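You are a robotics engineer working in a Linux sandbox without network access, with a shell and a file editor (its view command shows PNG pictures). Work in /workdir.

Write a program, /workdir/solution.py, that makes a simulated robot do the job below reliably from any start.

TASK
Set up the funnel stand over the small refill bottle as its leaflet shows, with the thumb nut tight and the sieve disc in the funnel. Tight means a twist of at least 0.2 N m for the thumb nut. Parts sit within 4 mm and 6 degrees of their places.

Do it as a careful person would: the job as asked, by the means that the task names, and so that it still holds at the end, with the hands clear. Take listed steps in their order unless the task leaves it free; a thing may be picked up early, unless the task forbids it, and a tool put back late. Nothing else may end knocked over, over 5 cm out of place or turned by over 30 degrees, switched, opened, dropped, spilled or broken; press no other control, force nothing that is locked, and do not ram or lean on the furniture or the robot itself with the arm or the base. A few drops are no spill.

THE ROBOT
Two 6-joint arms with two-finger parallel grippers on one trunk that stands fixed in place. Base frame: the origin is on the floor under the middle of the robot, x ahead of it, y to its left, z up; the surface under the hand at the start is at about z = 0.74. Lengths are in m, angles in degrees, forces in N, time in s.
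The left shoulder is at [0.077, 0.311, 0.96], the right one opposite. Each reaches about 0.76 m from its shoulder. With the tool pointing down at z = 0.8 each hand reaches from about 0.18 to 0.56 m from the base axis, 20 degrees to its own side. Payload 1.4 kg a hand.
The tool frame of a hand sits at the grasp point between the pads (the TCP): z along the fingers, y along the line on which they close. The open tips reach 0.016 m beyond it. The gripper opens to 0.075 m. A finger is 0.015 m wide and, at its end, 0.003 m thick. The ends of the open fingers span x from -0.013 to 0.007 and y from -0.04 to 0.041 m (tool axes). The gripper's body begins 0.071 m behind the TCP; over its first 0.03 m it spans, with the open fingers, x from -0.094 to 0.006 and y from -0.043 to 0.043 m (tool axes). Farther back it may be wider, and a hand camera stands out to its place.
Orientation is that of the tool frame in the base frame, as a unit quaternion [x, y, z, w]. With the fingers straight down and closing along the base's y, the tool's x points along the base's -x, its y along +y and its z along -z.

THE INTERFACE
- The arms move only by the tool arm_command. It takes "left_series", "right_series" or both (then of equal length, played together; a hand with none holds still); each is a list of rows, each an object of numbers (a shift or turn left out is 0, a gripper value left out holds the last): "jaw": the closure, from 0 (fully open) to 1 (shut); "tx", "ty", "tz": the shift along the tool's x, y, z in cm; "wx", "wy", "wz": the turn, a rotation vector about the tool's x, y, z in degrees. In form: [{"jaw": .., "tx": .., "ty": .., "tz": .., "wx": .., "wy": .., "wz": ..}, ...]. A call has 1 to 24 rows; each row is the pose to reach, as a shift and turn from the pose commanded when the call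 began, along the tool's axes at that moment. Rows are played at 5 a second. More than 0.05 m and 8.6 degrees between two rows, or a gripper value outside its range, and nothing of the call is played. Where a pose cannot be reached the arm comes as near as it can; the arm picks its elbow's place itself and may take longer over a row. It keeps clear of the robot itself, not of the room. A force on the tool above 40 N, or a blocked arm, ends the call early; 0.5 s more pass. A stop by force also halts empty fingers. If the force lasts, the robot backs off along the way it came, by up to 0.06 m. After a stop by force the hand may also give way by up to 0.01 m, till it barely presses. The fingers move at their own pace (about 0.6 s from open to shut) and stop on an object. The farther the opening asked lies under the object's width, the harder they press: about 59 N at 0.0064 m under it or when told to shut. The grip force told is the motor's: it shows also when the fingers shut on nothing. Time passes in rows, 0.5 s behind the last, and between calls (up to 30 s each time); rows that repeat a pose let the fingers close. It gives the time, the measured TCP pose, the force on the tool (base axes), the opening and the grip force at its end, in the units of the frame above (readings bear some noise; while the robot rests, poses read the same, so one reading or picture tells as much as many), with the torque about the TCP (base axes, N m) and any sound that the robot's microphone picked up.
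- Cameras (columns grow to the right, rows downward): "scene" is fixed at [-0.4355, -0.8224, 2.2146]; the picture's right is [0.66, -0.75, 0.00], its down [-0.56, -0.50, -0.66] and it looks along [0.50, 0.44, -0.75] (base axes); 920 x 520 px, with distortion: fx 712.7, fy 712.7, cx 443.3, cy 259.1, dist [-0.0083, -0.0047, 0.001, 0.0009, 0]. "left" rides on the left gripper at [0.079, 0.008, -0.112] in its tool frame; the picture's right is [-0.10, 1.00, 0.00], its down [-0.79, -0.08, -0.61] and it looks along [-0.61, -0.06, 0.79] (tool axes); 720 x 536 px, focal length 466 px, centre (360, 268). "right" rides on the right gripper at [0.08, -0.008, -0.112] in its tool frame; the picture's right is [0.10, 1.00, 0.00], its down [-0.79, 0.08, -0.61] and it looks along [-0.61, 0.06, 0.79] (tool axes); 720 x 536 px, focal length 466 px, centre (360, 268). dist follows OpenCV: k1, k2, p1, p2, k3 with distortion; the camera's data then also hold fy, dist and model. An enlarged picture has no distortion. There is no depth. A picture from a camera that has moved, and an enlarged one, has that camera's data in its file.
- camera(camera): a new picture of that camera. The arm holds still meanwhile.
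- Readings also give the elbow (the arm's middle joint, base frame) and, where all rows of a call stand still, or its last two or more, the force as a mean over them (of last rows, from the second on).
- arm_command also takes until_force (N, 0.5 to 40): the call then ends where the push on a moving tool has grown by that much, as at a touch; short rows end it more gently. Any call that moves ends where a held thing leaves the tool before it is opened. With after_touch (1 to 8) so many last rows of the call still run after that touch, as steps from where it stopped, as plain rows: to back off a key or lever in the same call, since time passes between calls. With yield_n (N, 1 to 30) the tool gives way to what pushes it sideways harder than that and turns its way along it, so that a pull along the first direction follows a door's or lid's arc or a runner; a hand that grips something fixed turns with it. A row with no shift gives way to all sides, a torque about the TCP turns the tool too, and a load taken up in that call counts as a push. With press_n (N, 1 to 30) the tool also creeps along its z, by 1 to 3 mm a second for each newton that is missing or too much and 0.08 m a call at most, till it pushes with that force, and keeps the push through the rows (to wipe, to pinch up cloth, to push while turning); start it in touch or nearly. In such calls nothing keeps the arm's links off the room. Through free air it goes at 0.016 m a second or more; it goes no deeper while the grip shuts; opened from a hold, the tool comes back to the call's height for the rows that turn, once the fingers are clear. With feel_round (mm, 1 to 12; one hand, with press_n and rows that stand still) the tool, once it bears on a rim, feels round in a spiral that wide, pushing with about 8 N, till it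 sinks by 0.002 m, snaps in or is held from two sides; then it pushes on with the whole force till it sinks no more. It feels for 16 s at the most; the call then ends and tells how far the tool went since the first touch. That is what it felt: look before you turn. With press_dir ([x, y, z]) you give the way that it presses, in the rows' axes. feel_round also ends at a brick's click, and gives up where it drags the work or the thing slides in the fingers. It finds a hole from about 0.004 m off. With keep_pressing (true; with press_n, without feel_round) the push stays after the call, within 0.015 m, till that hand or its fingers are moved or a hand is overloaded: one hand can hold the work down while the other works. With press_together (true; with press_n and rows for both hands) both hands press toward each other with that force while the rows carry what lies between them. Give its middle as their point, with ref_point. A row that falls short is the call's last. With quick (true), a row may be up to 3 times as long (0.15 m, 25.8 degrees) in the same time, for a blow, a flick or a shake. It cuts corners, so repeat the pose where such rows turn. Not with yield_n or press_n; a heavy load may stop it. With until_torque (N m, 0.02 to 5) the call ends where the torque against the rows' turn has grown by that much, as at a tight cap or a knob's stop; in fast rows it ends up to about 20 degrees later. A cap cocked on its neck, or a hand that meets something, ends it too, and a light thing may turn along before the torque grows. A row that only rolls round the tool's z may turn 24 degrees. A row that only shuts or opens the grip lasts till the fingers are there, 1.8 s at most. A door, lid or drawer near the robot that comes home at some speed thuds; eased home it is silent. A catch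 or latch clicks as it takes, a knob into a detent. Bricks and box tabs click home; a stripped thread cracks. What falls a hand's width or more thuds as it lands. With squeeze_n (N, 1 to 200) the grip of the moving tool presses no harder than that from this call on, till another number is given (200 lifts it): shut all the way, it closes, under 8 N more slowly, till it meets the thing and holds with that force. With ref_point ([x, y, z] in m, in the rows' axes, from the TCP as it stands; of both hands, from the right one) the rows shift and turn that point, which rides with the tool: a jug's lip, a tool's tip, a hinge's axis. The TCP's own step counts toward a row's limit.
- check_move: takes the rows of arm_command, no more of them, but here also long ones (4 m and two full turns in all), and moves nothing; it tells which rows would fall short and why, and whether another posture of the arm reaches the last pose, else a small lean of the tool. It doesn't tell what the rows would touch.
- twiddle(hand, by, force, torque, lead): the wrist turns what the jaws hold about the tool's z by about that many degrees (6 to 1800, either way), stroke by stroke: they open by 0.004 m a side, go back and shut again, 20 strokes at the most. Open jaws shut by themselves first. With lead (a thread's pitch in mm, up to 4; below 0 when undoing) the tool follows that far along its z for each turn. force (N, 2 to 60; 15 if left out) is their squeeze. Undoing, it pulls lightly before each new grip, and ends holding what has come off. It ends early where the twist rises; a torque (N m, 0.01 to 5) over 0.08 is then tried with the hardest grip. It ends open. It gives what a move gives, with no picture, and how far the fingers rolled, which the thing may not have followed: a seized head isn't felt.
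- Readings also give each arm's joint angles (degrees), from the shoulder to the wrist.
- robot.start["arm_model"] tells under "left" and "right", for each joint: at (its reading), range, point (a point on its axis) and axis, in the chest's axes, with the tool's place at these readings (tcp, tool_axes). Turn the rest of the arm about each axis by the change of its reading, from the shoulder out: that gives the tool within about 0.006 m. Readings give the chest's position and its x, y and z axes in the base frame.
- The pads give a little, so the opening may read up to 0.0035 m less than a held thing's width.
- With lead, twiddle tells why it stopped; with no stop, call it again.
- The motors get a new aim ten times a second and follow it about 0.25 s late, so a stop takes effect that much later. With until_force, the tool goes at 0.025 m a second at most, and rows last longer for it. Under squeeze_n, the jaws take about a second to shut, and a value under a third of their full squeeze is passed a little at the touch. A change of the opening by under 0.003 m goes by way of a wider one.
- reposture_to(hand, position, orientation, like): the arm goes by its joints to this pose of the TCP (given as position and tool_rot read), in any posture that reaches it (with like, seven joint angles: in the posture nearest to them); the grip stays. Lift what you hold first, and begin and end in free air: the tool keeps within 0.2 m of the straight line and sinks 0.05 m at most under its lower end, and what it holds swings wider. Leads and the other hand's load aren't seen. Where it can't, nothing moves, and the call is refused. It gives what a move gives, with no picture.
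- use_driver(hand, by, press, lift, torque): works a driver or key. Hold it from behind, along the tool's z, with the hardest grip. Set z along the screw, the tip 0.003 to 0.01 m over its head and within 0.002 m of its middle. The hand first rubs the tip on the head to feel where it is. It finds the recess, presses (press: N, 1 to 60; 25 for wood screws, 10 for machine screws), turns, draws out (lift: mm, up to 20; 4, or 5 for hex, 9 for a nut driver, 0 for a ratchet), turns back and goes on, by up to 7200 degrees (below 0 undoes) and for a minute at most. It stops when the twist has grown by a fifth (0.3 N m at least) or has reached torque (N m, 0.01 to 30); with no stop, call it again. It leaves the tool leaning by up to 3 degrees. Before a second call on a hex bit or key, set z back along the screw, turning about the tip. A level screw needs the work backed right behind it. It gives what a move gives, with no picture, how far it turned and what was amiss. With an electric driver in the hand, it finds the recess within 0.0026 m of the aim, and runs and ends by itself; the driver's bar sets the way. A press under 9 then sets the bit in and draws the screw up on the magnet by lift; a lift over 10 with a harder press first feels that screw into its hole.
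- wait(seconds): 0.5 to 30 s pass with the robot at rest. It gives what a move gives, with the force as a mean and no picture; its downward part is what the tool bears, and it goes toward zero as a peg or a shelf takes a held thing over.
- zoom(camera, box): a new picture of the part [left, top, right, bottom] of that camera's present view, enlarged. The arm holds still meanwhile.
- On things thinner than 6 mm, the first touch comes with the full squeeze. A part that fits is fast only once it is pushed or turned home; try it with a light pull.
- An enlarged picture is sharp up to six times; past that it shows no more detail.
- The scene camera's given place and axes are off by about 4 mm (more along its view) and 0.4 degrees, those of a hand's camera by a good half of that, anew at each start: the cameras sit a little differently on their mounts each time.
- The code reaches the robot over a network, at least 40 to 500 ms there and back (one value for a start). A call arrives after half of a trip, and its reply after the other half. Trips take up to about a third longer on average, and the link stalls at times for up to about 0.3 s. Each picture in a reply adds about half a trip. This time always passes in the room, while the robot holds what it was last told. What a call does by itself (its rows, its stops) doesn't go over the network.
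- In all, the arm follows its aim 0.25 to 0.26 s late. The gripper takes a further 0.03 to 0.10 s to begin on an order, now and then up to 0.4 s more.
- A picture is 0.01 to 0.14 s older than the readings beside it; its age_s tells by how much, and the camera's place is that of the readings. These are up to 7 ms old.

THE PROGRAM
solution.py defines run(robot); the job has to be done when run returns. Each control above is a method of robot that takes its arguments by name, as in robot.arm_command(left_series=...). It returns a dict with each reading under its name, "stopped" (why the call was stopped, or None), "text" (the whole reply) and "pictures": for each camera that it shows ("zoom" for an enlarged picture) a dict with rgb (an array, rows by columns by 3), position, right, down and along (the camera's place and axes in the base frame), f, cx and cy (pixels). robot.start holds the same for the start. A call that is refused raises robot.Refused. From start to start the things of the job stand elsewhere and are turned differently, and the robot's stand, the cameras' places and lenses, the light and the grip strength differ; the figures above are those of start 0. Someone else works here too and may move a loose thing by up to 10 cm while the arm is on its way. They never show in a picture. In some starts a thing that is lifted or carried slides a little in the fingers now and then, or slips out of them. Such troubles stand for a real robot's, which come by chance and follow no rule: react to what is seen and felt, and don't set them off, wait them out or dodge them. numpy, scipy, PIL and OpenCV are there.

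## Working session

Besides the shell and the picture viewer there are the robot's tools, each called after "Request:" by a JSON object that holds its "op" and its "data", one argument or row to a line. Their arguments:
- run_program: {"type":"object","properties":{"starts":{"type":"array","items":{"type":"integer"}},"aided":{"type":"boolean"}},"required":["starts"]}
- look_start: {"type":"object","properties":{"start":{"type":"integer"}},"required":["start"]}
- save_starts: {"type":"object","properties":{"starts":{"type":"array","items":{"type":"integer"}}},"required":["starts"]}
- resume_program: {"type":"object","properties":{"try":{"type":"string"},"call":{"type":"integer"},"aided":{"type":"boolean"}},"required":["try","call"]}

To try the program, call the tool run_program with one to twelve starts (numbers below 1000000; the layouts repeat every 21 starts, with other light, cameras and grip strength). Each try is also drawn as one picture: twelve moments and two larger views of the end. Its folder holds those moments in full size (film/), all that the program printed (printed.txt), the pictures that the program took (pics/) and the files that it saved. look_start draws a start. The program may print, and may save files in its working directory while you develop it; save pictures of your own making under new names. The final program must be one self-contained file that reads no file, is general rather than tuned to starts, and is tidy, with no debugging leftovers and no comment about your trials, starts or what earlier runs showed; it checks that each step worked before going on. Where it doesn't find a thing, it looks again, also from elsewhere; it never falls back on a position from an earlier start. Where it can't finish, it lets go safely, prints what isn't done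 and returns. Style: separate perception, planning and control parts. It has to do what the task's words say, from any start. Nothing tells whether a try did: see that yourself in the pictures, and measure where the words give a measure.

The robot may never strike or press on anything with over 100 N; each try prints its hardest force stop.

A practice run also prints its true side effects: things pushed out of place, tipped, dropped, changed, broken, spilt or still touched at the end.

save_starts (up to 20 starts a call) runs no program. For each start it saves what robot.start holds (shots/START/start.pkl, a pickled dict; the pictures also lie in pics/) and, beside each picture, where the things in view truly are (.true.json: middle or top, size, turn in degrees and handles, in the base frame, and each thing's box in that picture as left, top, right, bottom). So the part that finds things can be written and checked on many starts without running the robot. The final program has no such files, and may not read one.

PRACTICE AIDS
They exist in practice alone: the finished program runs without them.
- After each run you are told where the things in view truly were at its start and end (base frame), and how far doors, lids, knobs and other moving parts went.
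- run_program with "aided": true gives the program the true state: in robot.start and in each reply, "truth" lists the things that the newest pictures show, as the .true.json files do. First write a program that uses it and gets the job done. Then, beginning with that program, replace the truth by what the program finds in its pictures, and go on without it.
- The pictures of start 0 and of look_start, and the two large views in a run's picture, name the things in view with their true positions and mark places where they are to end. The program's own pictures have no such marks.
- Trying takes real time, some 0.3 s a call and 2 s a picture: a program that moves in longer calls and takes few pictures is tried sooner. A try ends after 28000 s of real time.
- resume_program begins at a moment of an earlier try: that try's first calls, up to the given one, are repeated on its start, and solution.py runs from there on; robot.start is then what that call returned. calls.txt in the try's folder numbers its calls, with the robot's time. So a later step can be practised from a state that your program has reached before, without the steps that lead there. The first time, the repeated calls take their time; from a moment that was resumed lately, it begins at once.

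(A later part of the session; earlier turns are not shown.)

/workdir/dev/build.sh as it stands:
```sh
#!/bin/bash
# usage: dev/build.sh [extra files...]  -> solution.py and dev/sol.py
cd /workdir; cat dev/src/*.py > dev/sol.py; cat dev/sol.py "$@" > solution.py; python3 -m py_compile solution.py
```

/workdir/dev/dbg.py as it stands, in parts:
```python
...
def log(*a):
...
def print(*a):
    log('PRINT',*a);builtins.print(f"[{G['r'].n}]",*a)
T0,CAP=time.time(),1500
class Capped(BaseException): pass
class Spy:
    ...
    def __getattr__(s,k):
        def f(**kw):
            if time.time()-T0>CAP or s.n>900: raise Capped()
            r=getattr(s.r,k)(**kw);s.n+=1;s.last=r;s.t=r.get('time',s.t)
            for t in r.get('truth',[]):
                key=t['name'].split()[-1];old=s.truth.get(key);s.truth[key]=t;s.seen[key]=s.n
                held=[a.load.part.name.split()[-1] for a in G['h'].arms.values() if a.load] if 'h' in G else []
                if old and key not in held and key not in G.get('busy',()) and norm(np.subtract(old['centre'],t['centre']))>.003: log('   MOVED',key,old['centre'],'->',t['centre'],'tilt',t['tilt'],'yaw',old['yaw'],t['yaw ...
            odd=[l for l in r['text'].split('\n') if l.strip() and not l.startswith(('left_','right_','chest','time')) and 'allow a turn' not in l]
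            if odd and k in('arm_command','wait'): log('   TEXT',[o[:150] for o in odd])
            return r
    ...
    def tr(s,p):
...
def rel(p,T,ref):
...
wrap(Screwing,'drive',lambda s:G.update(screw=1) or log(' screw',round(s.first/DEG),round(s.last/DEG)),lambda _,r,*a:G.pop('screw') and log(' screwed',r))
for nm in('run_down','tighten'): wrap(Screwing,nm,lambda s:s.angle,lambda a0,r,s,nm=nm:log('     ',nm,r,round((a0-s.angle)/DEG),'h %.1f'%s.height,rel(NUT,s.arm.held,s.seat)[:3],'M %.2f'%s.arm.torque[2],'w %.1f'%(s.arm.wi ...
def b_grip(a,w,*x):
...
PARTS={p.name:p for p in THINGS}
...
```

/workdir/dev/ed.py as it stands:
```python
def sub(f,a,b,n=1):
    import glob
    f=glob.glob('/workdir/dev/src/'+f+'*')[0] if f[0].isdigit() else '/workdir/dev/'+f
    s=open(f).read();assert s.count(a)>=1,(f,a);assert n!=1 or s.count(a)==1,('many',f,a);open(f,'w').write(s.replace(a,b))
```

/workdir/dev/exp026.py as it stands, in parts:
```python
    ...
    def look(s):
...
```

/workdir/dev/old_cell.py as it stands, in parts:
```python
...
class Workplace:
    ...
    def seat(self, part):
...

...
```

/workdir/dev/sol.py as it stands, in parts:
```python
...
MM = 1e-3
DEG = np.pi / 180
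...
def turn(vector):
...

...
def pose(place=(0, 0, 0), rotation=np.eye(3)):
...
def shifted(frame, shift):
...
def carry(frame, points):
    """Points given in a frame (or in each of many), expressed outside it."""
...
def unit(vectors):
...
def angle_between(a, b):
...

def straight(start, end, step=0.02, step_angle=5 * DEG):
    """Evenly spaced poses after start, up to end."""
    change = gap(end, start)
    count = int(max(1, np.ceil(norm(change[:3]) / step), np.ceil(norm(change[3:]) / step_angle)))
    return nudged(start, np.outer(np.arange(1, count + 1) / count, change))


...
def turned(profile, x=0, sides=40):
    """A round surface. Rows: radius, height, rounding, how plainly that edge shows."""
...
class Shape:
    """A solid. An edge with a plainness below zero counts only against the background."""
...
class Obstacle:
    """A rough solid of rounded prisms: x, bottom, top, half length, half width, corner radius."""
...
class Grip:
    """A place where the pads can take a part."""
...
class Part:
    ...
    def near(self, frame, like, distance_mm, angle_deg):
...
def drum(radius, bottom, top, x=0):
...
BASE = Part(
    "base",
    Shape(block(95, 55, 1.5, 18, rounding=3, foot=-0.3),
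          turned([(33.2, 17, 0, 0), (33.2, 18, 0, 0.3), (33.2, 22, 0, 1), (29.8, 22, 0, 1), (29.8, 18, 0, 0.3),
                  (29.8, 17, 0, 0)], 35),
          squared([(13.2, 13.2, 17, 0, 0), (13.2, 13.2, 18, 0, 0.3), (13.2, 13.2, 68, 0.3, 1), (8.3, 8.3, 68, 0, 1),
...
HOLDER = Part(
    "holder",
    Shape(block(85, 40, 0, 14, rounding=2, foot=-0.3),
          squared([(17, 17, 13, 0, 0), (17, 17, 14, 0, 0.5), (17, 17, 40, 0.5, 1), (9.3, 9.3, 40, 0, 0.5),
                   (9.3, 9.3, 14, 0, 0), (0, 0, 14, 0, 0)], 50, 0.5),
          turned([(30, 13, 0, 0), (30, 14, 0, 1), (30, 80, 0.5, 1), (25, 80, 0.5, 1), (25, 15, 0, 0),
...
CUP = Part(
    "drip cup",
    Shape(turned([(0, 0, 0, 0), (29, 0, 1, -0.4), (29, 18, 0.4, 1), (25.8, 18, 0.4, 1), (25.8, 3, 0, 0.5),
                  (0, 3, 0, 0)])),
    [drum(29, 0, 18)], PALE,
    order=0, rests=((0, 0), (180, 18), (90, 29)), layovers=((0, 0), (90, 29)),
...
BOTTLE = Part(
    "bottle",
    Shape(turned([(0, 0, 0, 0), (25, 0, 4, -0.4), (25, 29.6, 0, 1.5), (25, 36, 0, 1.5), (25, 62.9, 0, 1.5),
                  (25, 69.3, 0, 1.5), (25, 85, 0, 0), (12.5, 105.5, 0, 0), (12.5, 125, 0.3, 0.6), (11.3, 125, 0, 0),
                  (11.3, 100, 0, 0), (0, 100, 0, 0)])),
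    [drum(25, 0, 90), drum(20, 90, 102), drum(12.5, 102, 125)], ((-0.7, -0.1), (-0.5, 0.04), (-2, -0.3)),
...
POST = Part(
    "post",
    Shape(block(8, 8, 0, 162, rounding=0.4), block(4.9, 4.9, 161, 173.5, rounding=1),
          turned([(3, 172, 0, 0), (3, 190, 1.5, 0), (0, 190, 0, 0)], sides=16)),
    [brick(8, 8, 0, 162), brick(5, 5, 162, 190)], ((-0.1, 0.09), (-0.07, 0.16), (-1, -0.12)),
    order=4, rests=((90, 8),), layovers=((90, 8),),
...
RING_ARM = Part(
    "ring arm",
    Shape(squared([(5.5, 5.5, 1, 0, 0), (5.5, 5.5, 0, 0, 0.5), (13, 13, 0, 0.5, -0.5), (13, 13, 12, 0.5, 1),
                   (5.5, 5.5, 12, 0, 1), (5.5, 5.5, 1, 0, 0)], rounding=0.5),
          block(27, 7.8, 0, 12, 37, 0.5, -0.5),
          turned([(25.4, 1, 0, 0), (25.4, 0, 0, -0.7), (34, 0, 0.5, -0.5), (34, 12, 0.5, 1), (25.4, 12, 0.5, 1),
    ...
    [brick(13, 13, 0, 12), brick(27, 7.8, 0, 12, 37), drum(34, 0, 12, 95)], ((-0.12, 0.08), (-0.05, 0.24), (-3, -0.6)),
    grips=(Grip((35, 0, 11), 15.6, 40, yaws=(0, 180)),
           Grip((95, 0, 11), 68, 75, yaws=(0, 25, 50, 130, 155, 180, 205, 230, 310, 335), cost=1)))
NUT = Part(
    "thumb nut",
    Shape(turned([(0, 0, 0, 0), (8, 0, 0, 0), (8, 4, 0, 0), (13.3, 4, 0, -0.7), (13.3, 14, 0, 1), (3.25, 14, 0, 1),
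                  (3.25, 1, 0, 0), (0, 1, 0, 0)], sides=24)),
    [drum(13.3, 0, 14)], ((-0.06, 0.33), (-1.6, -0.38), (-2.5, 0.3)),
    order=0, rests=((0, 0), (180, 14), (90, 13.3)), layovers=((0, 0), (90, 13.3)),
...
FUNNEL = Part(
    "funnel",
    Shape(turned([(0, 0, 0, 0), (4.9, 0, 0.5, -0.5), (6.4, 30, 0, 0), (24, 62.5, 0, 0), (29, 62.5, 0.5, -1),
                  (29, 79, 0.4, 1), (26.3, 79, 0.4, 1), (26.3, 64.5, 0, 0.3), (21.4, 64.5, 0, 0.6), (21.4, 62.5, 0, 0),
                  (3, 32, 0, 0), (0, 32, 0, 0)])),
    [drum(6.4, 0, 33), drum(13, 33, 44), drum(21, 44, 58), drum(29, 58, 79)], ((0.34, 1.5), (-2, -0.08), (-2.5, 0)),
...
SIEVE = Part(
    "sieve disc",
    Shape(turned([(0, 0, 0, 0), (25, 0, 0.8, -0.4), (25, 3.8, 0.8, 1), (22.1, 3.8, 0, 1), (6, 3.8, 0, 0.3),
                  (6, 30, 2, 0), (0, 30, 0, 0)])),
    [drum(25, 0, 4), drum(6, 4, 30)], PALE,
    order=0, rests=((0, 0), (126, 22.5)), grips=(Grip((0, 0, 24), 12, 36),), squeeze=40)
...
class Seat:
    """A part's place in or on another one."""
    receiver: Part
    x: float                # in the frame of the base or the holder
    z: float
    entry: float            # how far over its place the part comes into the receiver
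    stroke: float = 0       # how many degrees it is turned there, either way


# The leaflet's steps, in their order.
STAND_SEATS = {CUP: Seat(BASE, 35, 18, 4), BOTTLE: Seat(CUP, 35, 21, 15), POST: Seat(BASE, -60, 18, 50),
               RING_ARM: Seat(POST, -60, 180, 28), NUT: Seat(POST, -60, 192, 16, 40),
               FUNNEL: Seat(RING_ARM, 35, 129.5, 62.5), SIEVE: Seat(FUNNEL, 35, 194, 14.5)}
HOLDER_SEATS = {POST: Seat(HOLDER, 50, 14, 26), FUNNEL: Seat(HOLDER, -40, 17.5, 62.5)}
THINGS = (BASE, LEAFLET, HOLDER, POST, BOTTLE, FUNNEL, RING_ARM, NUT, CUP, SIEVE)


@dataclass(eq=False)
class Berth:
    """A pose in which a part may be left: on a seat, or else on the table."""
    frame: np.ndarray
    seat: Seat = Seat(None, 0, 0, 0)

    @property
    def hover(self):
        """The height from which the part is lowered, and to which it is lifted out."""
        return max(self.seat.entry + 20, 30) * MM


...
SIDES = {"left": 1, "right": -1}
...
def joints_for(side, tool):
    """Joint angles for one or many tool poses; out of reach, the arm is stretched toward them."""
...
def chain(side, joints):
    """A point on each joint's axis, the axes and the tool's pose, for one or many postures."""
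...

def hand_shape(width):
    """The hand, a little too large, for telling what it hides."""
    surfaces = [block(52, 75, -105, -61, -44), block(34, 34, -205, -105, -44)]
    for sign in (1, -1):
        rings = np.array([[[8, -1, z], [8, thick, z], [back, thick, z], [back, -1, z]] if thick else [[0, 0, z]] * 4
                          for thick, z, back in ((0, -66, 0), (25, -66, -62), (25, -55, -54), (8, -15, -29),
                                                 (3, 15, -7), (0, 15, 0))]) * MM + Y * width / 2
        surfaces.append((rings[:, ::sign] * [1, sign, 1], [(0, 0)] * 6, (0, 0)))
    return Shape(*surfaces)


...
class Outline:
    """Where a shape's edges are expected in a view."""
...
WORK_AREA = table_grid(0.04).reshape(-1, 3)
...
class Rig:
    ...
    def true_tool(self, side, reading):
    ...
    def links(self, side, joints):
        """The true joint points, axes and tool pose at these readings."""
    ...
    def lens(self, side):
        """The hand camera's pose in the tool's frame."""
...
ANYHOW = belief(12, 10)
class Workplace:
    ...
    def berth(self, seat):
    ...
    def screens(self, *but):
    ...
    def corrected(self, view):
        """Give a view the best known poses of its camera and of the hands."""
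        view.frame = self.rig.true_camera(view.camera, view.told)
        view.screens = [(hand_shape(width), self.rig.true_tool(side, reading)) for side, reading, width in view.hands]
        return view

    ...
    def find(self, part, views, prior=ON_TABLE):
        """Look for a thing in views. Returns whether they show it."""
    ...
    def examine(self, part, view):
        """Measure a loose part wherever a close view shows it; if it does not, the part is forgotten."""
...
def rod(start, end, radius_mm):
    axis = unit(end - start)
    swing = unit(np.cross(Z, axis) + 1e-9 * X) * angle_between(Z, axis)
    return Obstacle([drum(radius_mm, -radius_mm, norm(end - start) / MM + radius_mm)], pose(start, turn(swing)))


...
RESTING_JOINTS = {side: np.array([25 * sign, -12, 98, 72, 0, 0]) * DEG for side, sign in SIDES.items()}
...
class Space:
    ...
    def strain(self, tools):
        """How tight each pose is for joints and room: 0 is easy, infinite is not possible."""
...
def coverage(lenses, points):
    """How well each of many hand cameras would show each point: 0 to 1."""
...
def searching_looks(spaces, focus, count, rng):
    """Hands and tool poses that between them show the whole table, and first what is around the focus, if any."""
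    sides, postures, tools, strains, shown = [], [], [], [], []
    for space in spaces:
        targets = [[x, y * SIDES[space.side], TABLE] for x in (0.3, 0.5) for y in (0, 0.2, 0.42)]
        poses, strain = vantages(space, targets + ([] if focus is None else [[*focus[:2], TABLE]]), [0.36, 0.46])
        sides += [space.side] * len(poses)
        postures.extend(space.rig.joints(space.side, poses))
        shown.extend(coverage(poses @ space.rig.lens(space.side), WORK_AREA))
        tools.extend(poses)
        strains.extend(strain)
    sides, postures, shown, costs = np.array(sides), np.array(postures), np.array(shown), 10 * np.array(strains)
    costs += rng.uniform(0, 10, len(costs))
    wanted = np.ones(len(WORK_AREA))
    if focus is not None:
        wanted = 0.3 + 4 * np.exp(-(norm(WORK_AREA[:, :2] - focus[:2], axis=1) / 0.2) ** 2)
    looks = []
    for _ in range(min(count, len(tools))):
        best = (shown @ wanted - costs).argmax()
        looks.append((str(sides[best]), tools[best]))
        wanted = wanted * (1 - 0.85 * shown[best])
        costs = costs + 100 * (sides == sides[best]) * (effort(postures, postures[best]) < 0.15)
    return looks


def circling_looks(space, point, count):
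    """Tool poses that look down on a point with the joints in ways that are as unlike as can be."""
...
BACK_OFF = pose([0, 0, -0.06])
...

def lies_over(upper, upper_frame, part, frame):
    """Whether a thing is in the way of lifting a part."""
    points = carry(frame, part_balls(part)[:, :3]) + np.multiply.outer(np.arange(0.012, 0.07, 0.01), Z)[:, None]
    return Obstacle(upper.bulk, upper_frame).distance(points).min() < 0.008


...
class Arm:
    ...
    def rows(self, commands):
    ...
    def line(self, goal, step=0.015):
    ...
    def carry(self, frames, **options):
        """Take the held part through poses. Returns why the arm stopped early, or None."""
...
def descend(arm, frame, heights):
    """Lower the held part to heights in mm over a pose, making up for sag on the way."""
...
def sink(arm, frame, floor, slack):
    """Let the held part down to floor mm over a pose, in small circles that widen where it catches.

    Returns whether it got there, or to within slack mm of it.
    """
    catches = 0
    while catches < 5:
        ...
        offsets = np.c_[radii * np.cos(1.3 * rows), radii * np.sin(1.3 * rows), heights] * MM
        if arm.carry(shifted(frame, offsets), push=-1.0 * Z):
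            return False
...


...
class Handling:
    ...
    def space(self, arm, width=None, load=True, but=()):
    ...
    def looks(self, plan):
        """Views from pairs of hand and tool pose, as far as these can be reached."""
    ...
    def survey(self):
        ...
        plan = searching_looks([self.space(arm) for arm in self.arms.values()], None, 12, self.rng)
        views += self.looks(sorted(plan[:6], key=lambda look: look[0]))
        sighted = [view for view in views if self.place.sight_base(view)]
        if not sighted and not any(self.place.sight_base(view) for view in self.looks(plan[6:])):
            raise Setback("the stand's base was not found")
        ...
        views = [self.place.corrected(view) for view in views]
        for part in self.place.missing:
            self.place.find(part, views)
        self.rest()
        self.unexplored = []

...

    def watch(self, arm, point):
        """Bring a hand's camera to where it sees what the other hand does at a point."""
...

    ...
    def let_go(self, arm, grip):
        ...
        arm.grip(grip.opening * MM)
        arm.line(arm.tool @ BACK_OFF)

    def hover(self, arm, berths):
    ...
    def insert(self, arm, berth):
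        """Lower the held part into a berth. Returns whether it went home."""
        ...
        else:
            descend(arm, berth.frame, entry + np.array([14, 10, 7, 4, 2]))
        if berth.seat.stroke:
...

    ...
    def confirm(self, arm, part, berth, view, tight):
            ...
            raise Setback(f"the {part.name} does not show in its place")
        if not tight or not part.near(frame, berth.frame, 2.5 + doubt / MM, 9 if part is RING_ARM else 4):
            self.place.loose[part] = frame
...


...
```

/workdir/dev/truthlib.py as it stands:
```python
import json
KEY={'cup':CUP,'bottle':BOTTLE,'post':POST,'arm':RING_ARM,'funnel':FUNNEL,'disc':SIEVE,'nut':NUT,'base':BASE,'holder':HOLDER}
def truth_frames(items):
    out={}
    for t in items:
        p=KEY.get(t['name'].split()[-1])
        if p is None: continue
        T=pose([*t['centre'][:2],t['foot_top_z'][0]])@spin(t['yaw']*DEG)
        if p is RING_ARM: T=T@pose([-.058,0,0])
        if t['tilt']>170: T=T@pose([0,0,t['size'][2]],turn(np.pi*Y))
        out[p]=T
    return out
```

```bash
cd /workdir; python3 - <<'E'
import sys;sys.path.insert(0,'dev')
from ed import sub
sub('65','if arm.carry(shifted(frame, offsets), push=-1.0 * Z):','if arm.carry(shifted(frame, offsets), push=-1.0 * Z if catches else None):')
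sub('20','''    entry: float            # how far over its place the part comes into the receiver
    stroke: float = 0       # how many degrees it is turned there, either way
''','''    entry: float            # how far over its place the part comes into the receiver
    narrows: float          # from what height on it may touch
    limits: tuple = (5, 4)  # a part that is seen farther off than this (mm, degrees) is not home
    stroke: float = 0       # how many degrees it is turned there, either way
''')
sub('20','''STAND_SEATS = {CUP: Seat(BASE, 35, 18, 4), BOTTLE: Seat(CUP, 35, 21, 15), POST: Seat(BASE, -60, 18, 50),
               RING_ARM: Seat(POST, -60, 180, 28), NUT: Seat(POST, -60, 192, 16, 40),
               FUNNEL: Seat(RING_ARM, 35, 129.5, 62.5), SIEVE: Seat(FUNNEL, 35, 194, 14.5)}
HOLDER_SEATS = {POST: Seat(HOLDER, 50, 14, 26), FUNNEL: Seat(HOLDER, -40, 17.5, 62.5)}''','''STAND_SEATS = {
    CUP: Seat(BASE, 35, 18, 4, 4, (3, 2.5)),
    BOTTLE: Seat(CUP, 35, 21, 15, 15),
    POST: Seat(BASE, -60, 18, 50, 50),
    RING_ARM: Seat(POST, -60, 180, 28, 28, (7.5, 10)),
    NUT: Seat(POST, -60, 192, 16, 16, (7, 5), 40),
    FUNNEL: Seat(RING_ARM, 35, 129.5, 62.5, 16.5),
    SIEVE: Seat(FUNNEL, 35, 194, 14.5, 14.5, (7, 6)),
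}
HOLDER_SEATS = {POST: Seat(HOLDER, 50, 14, 26, 26), FUNNEL: Seat(HOLDER, -40, 17.5, 62.5, 12)}''')
sub('20','Seat(None, 0, 0, 0)','Seat(None, 0, 0, 0, 0)')
sub('20','grips=(Grip((35, 0, 11), 15.6, 40, yaws=(0, 180)),','grips=(Grip((44, 0, 10), 15.6, 40, yaws=(0, 180)), Grip((33, 0, 11), 15.6, 40, yaws=(0, 180), cost=0.4),')
sub('70','''            descend(arm, berth.frame, entry + np.array([14, 10, 7, 4, 2]))''','''            narrows = berth.seat.narrows
            descend(arm, berth.frame, [*np.arange(entry + 5, narrows + 20, -15), *narrows + np.array([14, 10, 7, 4, 2])])''')
sub('70','part.near(frame, berth.frame, 2.5 + doubt / MM, 9 if part is RING_ARM else 4)','part.near(frame, berth.frame, *berth.seat.limits)')
sub('70','''        arm.line(arm.tool @ BACK_OFF)
''','''        arm.line(plan_retreat(self.space(arm), arm.tool))
''')
sub('55','''def lies_over(''','''def plan_retreat(space, tool):
    """Where to draw an open hand back to: straight behind it, unless the joints or the room call for another way."""
    ways = np.array([(60, 0), (50, 10), (40, 25), (25, 40), (40, 0), (0, 50), (25, 0)]) * MM
    ends = np.array([shifted(tool @ pose(-back * Z), up * Z) for back, up in ways])
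    return ends[(np.minimum(space.strain(ends), 9) + 0.5 * np.arange(len(ends))).argmin()]


def lies_over(''')
# links as screens
sub('20','''def hand_shape(width):''','''def limb_shape(start, end):
    """A link of the arm, and its pose."""
    length = norm(end - start) / MM
    return Shape(turned([(0, -35, 0, 0), (42, -35, 0, 0), (42, length + 35, 0, 0), (0, length + 35, 0, 0)], sides=6)), along(start, end)


def hand_shape(width):''')
sub('10','''def straight(''','''def along(start, end):
    """A pose at start whose z leads to end."""
    return pose(start, turn(unit(np.cross(Z, end - start) + 1e-9 * X) * angle_between(Z, end - start)))


def straight(''')
sub('50','''    axis = unit(end - start)
    swing = unit(np.cross(Z, axis) + 1e-9 * X) * angle_between(Z, axis)
    return Obstacle([drum(radius_mm, -radius_mm, norm(end - start) / MM + radius_mm)], pose(start, turn(swing)))''','''    return Obstacle([drum(radius_mm, -radius_mm, norm(end - start) / MM + radius_mm)], along(start, end))''')
sub('40','''        view.screens = [(hand_shape(width), self.rig.true_tool(side, reading)) for side, reading, width in view.hands]
''','''        view.screens = []
        for side, reading, width in view.hands:
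            joints = self.rig.links(side, joints_for(side, reading))[0]
            view.screens += [(hand_shape(width), self.rig.true_tool(side, reading))]
            view.screens += [limb_shape(joints[i], joints[i + 1]) for i in (1, 2, 3)]
''')
sub('52','wanted = wanted * (1 - 0.85 * shown[best])','wanted = wanted * (1 - 0.95 * shown[best]) ** 2')
sub('70','''sorted(plan[:6], key=lambda look: look[0])''','''sorted(plan[:8], key=lambda look: look[0])''')
sub('70','self.looks(plan[6:])','self.looks(plan[8:])')
sub('70','''                for part in self.place.missing:
                    if not self.place.find(part, views) and len(views) > 3:
                        self.place.find(part, views[-2:], ANYHOW)
''','''                for part in self.place.missing:
                    if self.place.find(part, views) or (len(views) > 3 and self.place.find(part, views[-2:], ANYHOW)):
                        self.inspect(part)
''')
sub('70','''    def watch(self''','''    def inspect(self, part):
        """Make sure of a thing by a look from nearby, with a free hand."""
        point = carry(self.place.loose[part], part.shape.middle)
        arms = sorted((arm for arm in self.arms.values() if not arm.load), key=lambda arm: -point[1] * SIDES[arm.side])
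        plan = ((arm.side, tool) for arm in arms for tool in circling_looks(self.space(arm), point, 2))
        for view in self.looks(plan):
            if Outline(part.shape, self.place.loose[part], view, self.place.screens(part)).share > 0.5:
                return self.place.examine(part, view)

    def watch(self''')
sub('dbg.py',"T0,CAP=time.time(),1500","T0,CAP=time.time(),1900")
sub('dbg.py',"            odd=[l for","""            if k=='arm_command':
                sd='left' if 'left_series' in kw else 'right';rows=kw[sd+'_series']
                with open('raw.txt','a') as f: builtins.print(s.n,sd,len(rows),{a:round(b,2) for a,b in rows[-1].items()},{a:b for a,b in kw.items() if 'series' not in a},r[sd+'_position'],r[sd+'_joint angles'],r[sd+'_ft_force'],r[sd+'_wrist_torque'],[l for l in r['text'].split('\\n') if not l.startswith(('left_','right_','chest','time'))],file=f)
            odd=[l for""")
sub('dbg.py',"'w %.1f'%(s.arm.width*1e3),G['r'].tr(NUT)))","'w %.1f'%(s.arm.width*1e3),'N',G['r'].truth['nut']['centre'][2],G['r'].truth['nut']['yaw'],'A',G['r'].truth['arm']['centre'],G['r'].truth['arm']['yaw'],G['r'].truth['arm']['tilt'],'P',G['r'].truth['post']['yaw']) if 'nut' in G['r'].truth else log('     ',nm,r,round((a0-s.angle)/DEG),'h %.1f'%s.height,rel(NUT,s.arm.held,s.seat)[:3],'M %.2f'%s.arm.torque[2]))")
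E
dev/build.sh dev/dbg.py; cat > dev/off.py <<'E'
import sys,glob,pickle,json,time
sys.path.insert(0,'/workdir/dev')
from sol import *
import sol
from vis import *
exec(open('/workdir/dev/truthlib.py').read())
np.set_printoptions(precision=1,suppress=True,linewidth=200)
U=np.array([1e3,1e3,1e3,1/DEG,1/DEG,1/DEG]);PARTS={p.name:p for p in THINGS}
class Un(pickle.Unpickler):
    def persistent_load(s,k): return None if k=='R' else PARTS[k[1:]] if k[0]=='P' else getattr(sol,k[1:])
def load(path): return Un(open(glob.glob('/workdir/runs/'+path)[0],'rb')).load()
E
cat > tmp/t40.py <<'E'
import sys;sys.path.insert(0,'/workdir/dev')
from off import *
h,j=load('030_start20/job0.pkl')
for a in h.arms.values(): a.reading=chain(a.side,RESTING_JOINTS[a.side])[2]
plan=searching_looks([h.space(a) for a in h.arms.values()],None,12,np.random.default_rng(0))
C=np.array([coverage((t@h.rig.lens(s))[None],WORK_AREA)[0] for s,t in plan])
print([s[0] for s,t in plan])
for n in(6,8):
    print((np.sort(C[:n],0)[-1].reshape(30,-1).T*9.9).astype(int))
E
python3 tmp/t40.py | tr -d ' []'
```

```text
'l','l','r','l','r','r','l','r','l','r','r','l'
099900000000000000000000000000
899999990556788999999990000000
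889999999999778999999999009999
789999999999997899999999009999
778899999999997788999999009999
699988999999986778888999009999
899999999999876667788899999999
889999999999776569999999999999
789999999999996599999999999999
778899999999995099999999999999
677999999999980889999999899999
668999999888870788888888799999
178888887777776677777777799999
677778880666666666666000099988
666777700000055500000000088888
099900000000000009999987660000
899999990556788999999997600000
889999999999778999999999009999
789999999999999999999999999999
778899999999999999999999999999
699988999999999999988999999999
899999999999999998888999999999
889999999999999889999999999999
789999999999998799999999999999
778899999999997799999999999999
677999999999986889999999999999
668999999888875788999999999999
178888887777776677888888799999
677778880666666667777777099988
666777700000055506677776088888
```

```bash
cd /workdir; ls; ls dev dev/src; wc -l dev/src/* solution.py; cat dev/build.sh; cat dev/dbg.py; ls runs | tail -12
```

```text
__pycache__
dev
layouts.json
pics
runs
shots
solution.py
start0
tmp
dev:
aid.py
build.sh
conf.py
data.py
dbg.py
ed.py
eng.py
exp006.py
exp007.py
exp012.py
exp014.py
exp015.py
exp016.py
exp017.py
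exp018.py
exp019.py
exp020.py
exp021.py
exp022.py
exp023.py
exp024.py
exp025.py
exp026.py
lg.sh
lib0.py
off.py
old_cell.py
shapes0.py
show.py
sol.py
src
truthlib.py
vis.py

dev/src:
10_geometry.py
20_parts.py
30_vision.py
32_finding.py
35_rig.py
40_workplace.py
50_planning.py
52_looks.py
55_transfers.py
60_control.py
65_contact.py
70_handling.py
80_job.py
   246 dev/src/10_geometry.py
   287 dev/src/20_parts.py
   200 dev/src/30_vision.py
   119 dev/src/32_finding.py
   118 dev/src/35_rig.py
   174 dev/src/40_workplace.py
   137 dev/src/50_planning.py
    84 dev/src/52_looks.py
   175 dev/src/55_transfers.py
   117 dev/src/60_control.py
   107 dev/src/65_contact.py
   246 dev/src/70_handling.py
    72 dev/src/80_job.py
  2196 solution.py
  4278 total
#!/bin/bash
# usage: dev/build.sh [extra files...]  -> solution.py and dev/sol.py
cd /workdir; cat dev/src/*.py > dev/sol.py; cat dev/sol.py "$@" > solution.py; python3 -m py_compile solution.py


# ---------------------------------------------------------------- development only
import pickle,time,json,os,traceback,builtins
np.set_printoptions(precision=1,suppress=True,linewidth=220)
U=np.array([1e3,1e3,1e3,1/DEG,1/DEG,1/DEG]);G={}
def log(*a):
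    with open('log.txt','a') as f: builtins.print(f"[{G['r'].n} {G['r'].t:.0f}s]",*a,file=f)
def print(*a):
    log('PRINT',*a);builtins.print(f"[{G['r'].n}]",*a)
T0,CAP=time.time(),1900
class Capped(BaseException): pass
class Spy:
    def __init__(s,robot): s.r=robot;s.start=robot.start;s.Refused=robot.Refused;s.n=0;s.t=0;s.last=robot.start;s.truth={};s.seen={}
    def __getattr__(s,k):
        def f(**kw):
            if time.time()-T0>CAP or s.n>900: raise Capped()
            r=getattr(s.r,k)(**kw);s.n+=1;s.last=r;s.t=r.get('time',s.t)
            for t in r.get('truth',[]):
                key=t['name'].split()[-1];old=s.truth.get(key);s.truth[key]=t;s.seen[key]=s.n
                held=[a.load.part.name.split()[-1] for a in G['h'].arms.values() if a.load] if 'h' in G else []
                if old and key not in held and key not in G.get('busy',()) and norm(np.subtract(old['centre'],t['centre']))>.003: log('   MOVED',key,old['centre'],'->',t['centre'],'tilt',t['tilt'],'yaw',old['yaw'],t['yaw'])
            if k=='arm_command':
                sd='left' if 'left_series' in kw else 'right';rows=kw[sd+'_series']
                with open('raw.txt','a') as f: builtins.print(s.n,sd,len(rows),{a:round(b,2) for a,b in rows[-1].items()},{a:b for a,b in kw.items() if 'series' not in a},r[sd+'_position'],r[sd+'_joint angles'],r[sd+'_ft_force'],r[sd+'_wrist_torque'],[l for l in r['text'].split('\n') if not l.startswith(('left_','right_','chest','time'))],file=f)
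            odd=[l for l in r['text'].split('\n') if l.strip() and not l.startswith(('left_','right_','chest','time')) and 'allow a turn' not in l]
            if odd and k in('arm_command','wait'): log('   TEXT',[o[:150] for o in odd])
            return r
        return f
    def tr(s,p):
        n=p.name.split()[-1];t=s.truth.get(n);return f"T{'' if s.seen.get(n,0)>s.n-4 else '(old)'}:{t['centre']} y{t['yaw']} t{t['tilt']}" if t else ''
NPIC=[0]
def draw(view,items,tag='',screens=()):
    im=np.ascontiguousarray(view.rgb[:,:,::-1])
    for (sh,T),col in zip(items,[(0,255,0),(255,0,255),(255,255,0),(0,255,255)]*5):
        for p in Outline(sh,T,view,[s for s in list(screens)+items if s[0] is not sh]).pixels: cv2.circle(im,(int(p[0]*8),int(p[1]*8)),7,col,-1,cv2.LINE_AA,3)
    NPIC[0]+=1;cv2.putText(im,f'{NPIC[0]} {tag}',(3,18),0,0.6,(0,0,255),2);cv2.imwrite(f'd{NPIC[0]:03d}.jpg',im);return f'd{NPIC[0]}'
FITS=[];_fit=fit
def fit(shape,guess,views,*a,**k):
    f=_fit(shape,guess,views,*a,**k);FITS.append((shape,views[0],f));del FITS[:-40];return f
def wrap(owner,name,before=None,after=None):
    old=owner[name] if isinstance(owner,dict) else getattr(owner,name)
    def new(*a,**k):
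        st=before(*a,**k) if before else None;r=old(*a,**k)
        if after: after(st,r,*a,**k)
        return r
    owner.__setitem__(name,new) if isinstance(owner,dict) else setattr(owner,name,new)
def sf(f): return f'{f.score:.2f}/{f.share:.2f}'
def rel(p,T,ref):
    e=gap(p.nearest(T,ref),ref);R=ref[:3,:3];return np.r_[R.T@e[:3],R.T@e[3:]]*U
def a_exam(old,r,w,p,v):
    T=w.loose.get(p);fs=[f for sh,_,f in FITS[-2:]];G['busy']=G.get('busy',())
    log(' examine',p.name,*map(sf,fs),'NONE' if T is None else ('at',(T[:3,3]*1e3).round().tolist(),'tilt',round(angle_between(T[:3,2],Z)/DEG),'d',(gap(p.nearest(T,old),old)*U).round(1).tolist()),G['r'].tr(p),draw(v,[(p.shape,fs[0].frame if T is None else T)],'exam '+p.name,w.screens()))
wrap(Workplace,'examine',lambda w,p,v:w.loose.get(p),a_exam)
def a_rev(old,r,w,v,*a):
    for p,T in old.items():
        if p not in w.loose: log('  review LOST',p.name,draw(v,[(p.shape,T)],'lost',w.screens()))
        elif not p.near(w.loose[p],T,8,6): log('  review moved',p.name,gap(p.nearest(w.loose[p],T),T)*U,G['r'].tr(p),draw(v,[(p.shape,w.loose[p])],'moved',w.screens()))
wrap(Workplace,'review',lambda w,*a:dict(w.loose),a_rev)
def b_load(w,a): FITS.clear();return a.load.frame
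def a_load(old,v,w,a): log(' load',[sf(f) for _,_,f in FITS],gap(a.load.frame,old)*U,'w',round(a.width*1e3,1),draw(v,[(a.load.part.shape,a.held)],'load'))
wrap(Workplace,'check_load',b_load,a_load)
def a_gauge(_,r,w,p,exp,rec,views,*a):
    for (_,v,an),(_,_,f) in zip(FITS[::2],FITS[1::2]):
        home=w.things[rec];drift=rec.nearest(an.frame,home)@inv(home)
        log('    ',v.camera,sf(an),sf(f),rel(p,inv(drift)@f.frame,exp),draw(v,[(p.shape,f.frame),(rec.shape,an.frame)],v.camera+' '+p.name))
    log(' gauge',p.name,rel(p,r[0],exp),'sd %.1f'%(r[1]*1e3),G['r'].tr(p))
wrap(Workplace,'gauge',lambda *a:FITS.clear(),a_gauge)
def a_find(old,r,w,p,views,*a):
    if len(views)>5 and not os.path.exists('views.pkl'):
        with open('views.pkl','wb') as f: Pk(f).dump((w.rig,[{k:x for k,x in vars(v).items() if k not in('soft','screens')} for v in views],G['r'].truth))
    if len(views)>1: log('  find',p.name,len(views),r and (w.loose[p][:3,3]*1e3).round(),r and round(angle_between(w.loose[p][:3,2],Z)/DEG),G['r'].tr(p))
wrap(Workplace,'find',None,a_find)
wrap(Workplace,'sight_base',None,lambda _,r,w,v:log('  base',v.camera,r,sf(FITS[-1][2]) if FITS else ''))
def b_take(h,p,t):
    G['part']=p.name.split()[-1];log('TAKE',p.name,t.side,p.grips.index(t.grip),'lean',round(np.arcsin(-(t.start@t.hold)[2,0])/DEG),'cost %.1f'%t.cost,'->',t.berth.seat.receiver.name if t.berth.seat.receiver else (t.berth.frame[:3,3].round(2),round(angle_between(t.berth.frame[:3,2],Z)/DEG)))
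wrap(Handling,'move',b_take)
def a_carry(_,r,a,frames,**k):
    if 'berth' in G and a.load: log('     carry',len(frames),rel(a.load.part,a.held,G['berth'].frame),'M %.2f'%a.torque[2],'w %.1f'%(a.width*1e3),r or '')
wrap(Arm,'carry',None,a_carry)
wrap(globals(),'descend',None,lambda _,r,a,f,hs:log('     descended',rel(a.load.part,a.held,shifted(f,hs[-1]*MM*Z)),'lead',a.lead*U))
wrap(Handling,'insert',lambda h,a,b:G.update(berth=b),lambda _,r,*a:log(' insert',r))
wrap(Screwing,'drive',lambda s:G.update(screw=1) or log(' screw',round(s.first/DEG),round(s.last/DEG)),lambda _,r,*a:G.pop('screw') and log(' screwed',r))
for nm in('run_down','tighten'): wrap(Screwing,nm,lambda s:s.angle,lambda a0,r,s,nm=nm:log('     ',nm,r,round((a0-s.angle)/DEG),'h %.1f'%s.height,rel(NUT,s.arm.held,s.seat)[:3],'M %.2f'%s.arm.torque[2],'w %.1f'%(s.arm.width*1e3),'N',G['r'].truth['nut']['centre'][2],G['r'].truth['nut']['yaw'],'A',G['r'].truth['arm']['centre'],G['r'].truth['arm']['yaw'],G['r'].truth['arm']['tilt'],'P',G['r'].truth['post']['yaw']) if 'nut' in G['r'].truth else log('     ',nm,r,round((a0-s.angle)/DEG),'h %.1f'%s.height,rel(NUT,s.arm.held,s.seat)[:3],'M %.2f'%s.arm.torque[2]))
def b_grip(a,w,*x):
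    if w==0 and not a.load: G['pre']=a.tool;G['busy']=[G['part'],'arm' if G['part']=='nut' else '']
def a_grip(_,r,a,w,*x):
    if w==0 and not a.load and not G.get('screw'): log(' grip w %.1f'%(a.width*1e3),'miss',G.get('miss'),'shift',gap(a.tool,G['pre'])*U)
wrap(Arm,'grip',b_grip,a_grip)
wrap(Arm,'settle',None,lambda _,r,a,goal,*x:G.update(miss=(goal[:3,:3].T@-a.miss(goal)[:3]*1e3).round(1)))
PARTS={p.name:p for p in THINGS}
class Pk(pickle.Pickler):
    def persistent_id(s,o):
        if isinstance(o,Part): return 'P'+o.name
        if isinstance(o,Spy): return 'R'
        if isinstance(o,type) and globals().get(o.__name__) is o and o.__module__==Part.__module__: return 'C'+o.__name__
def save(job):
    cams=job.place.cameras;job.place.cameras=None
    with open(f"job{G['r'].n}.pkl",'wb') as f: Pk(f).dump((job.handling,{k:v for k,v in vars(job).items() if k not in('handling','place','arms')}))
    job.place.cameras=cams
def load(robot,path):
    class Un(pickle.Unpickler):
        def persistent_load(s,k): return robot if k=='R' else PARTS[k[1:]] if k[0]=='P' else globals()[k[1:]]
    return Un(open(path,'rb')).load()
def b_move(job):
    G['h']=job.handling;G['busy']=();log('MOVE cpu %.0f'%time.process_time());save(job)
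wrap(Job,'move',b_move)
_run=run
def run(robot):
    G['r']=Spy(robot)
    try: _run(G['r'])
    except Capped: print('CAPPED')
    except Exception: print(traceback.format_exc()[-700:])
    builtins.print('calls',G['r'].n,'time %.0f'%G['r'].t,'cpu %.0f'%time.process_time())
029_start0
029_start20
029_start5
029_start7
030_start0
030_start1
030_start12
030_start18
030_start20
030_start5
030_start7
030_start9
```

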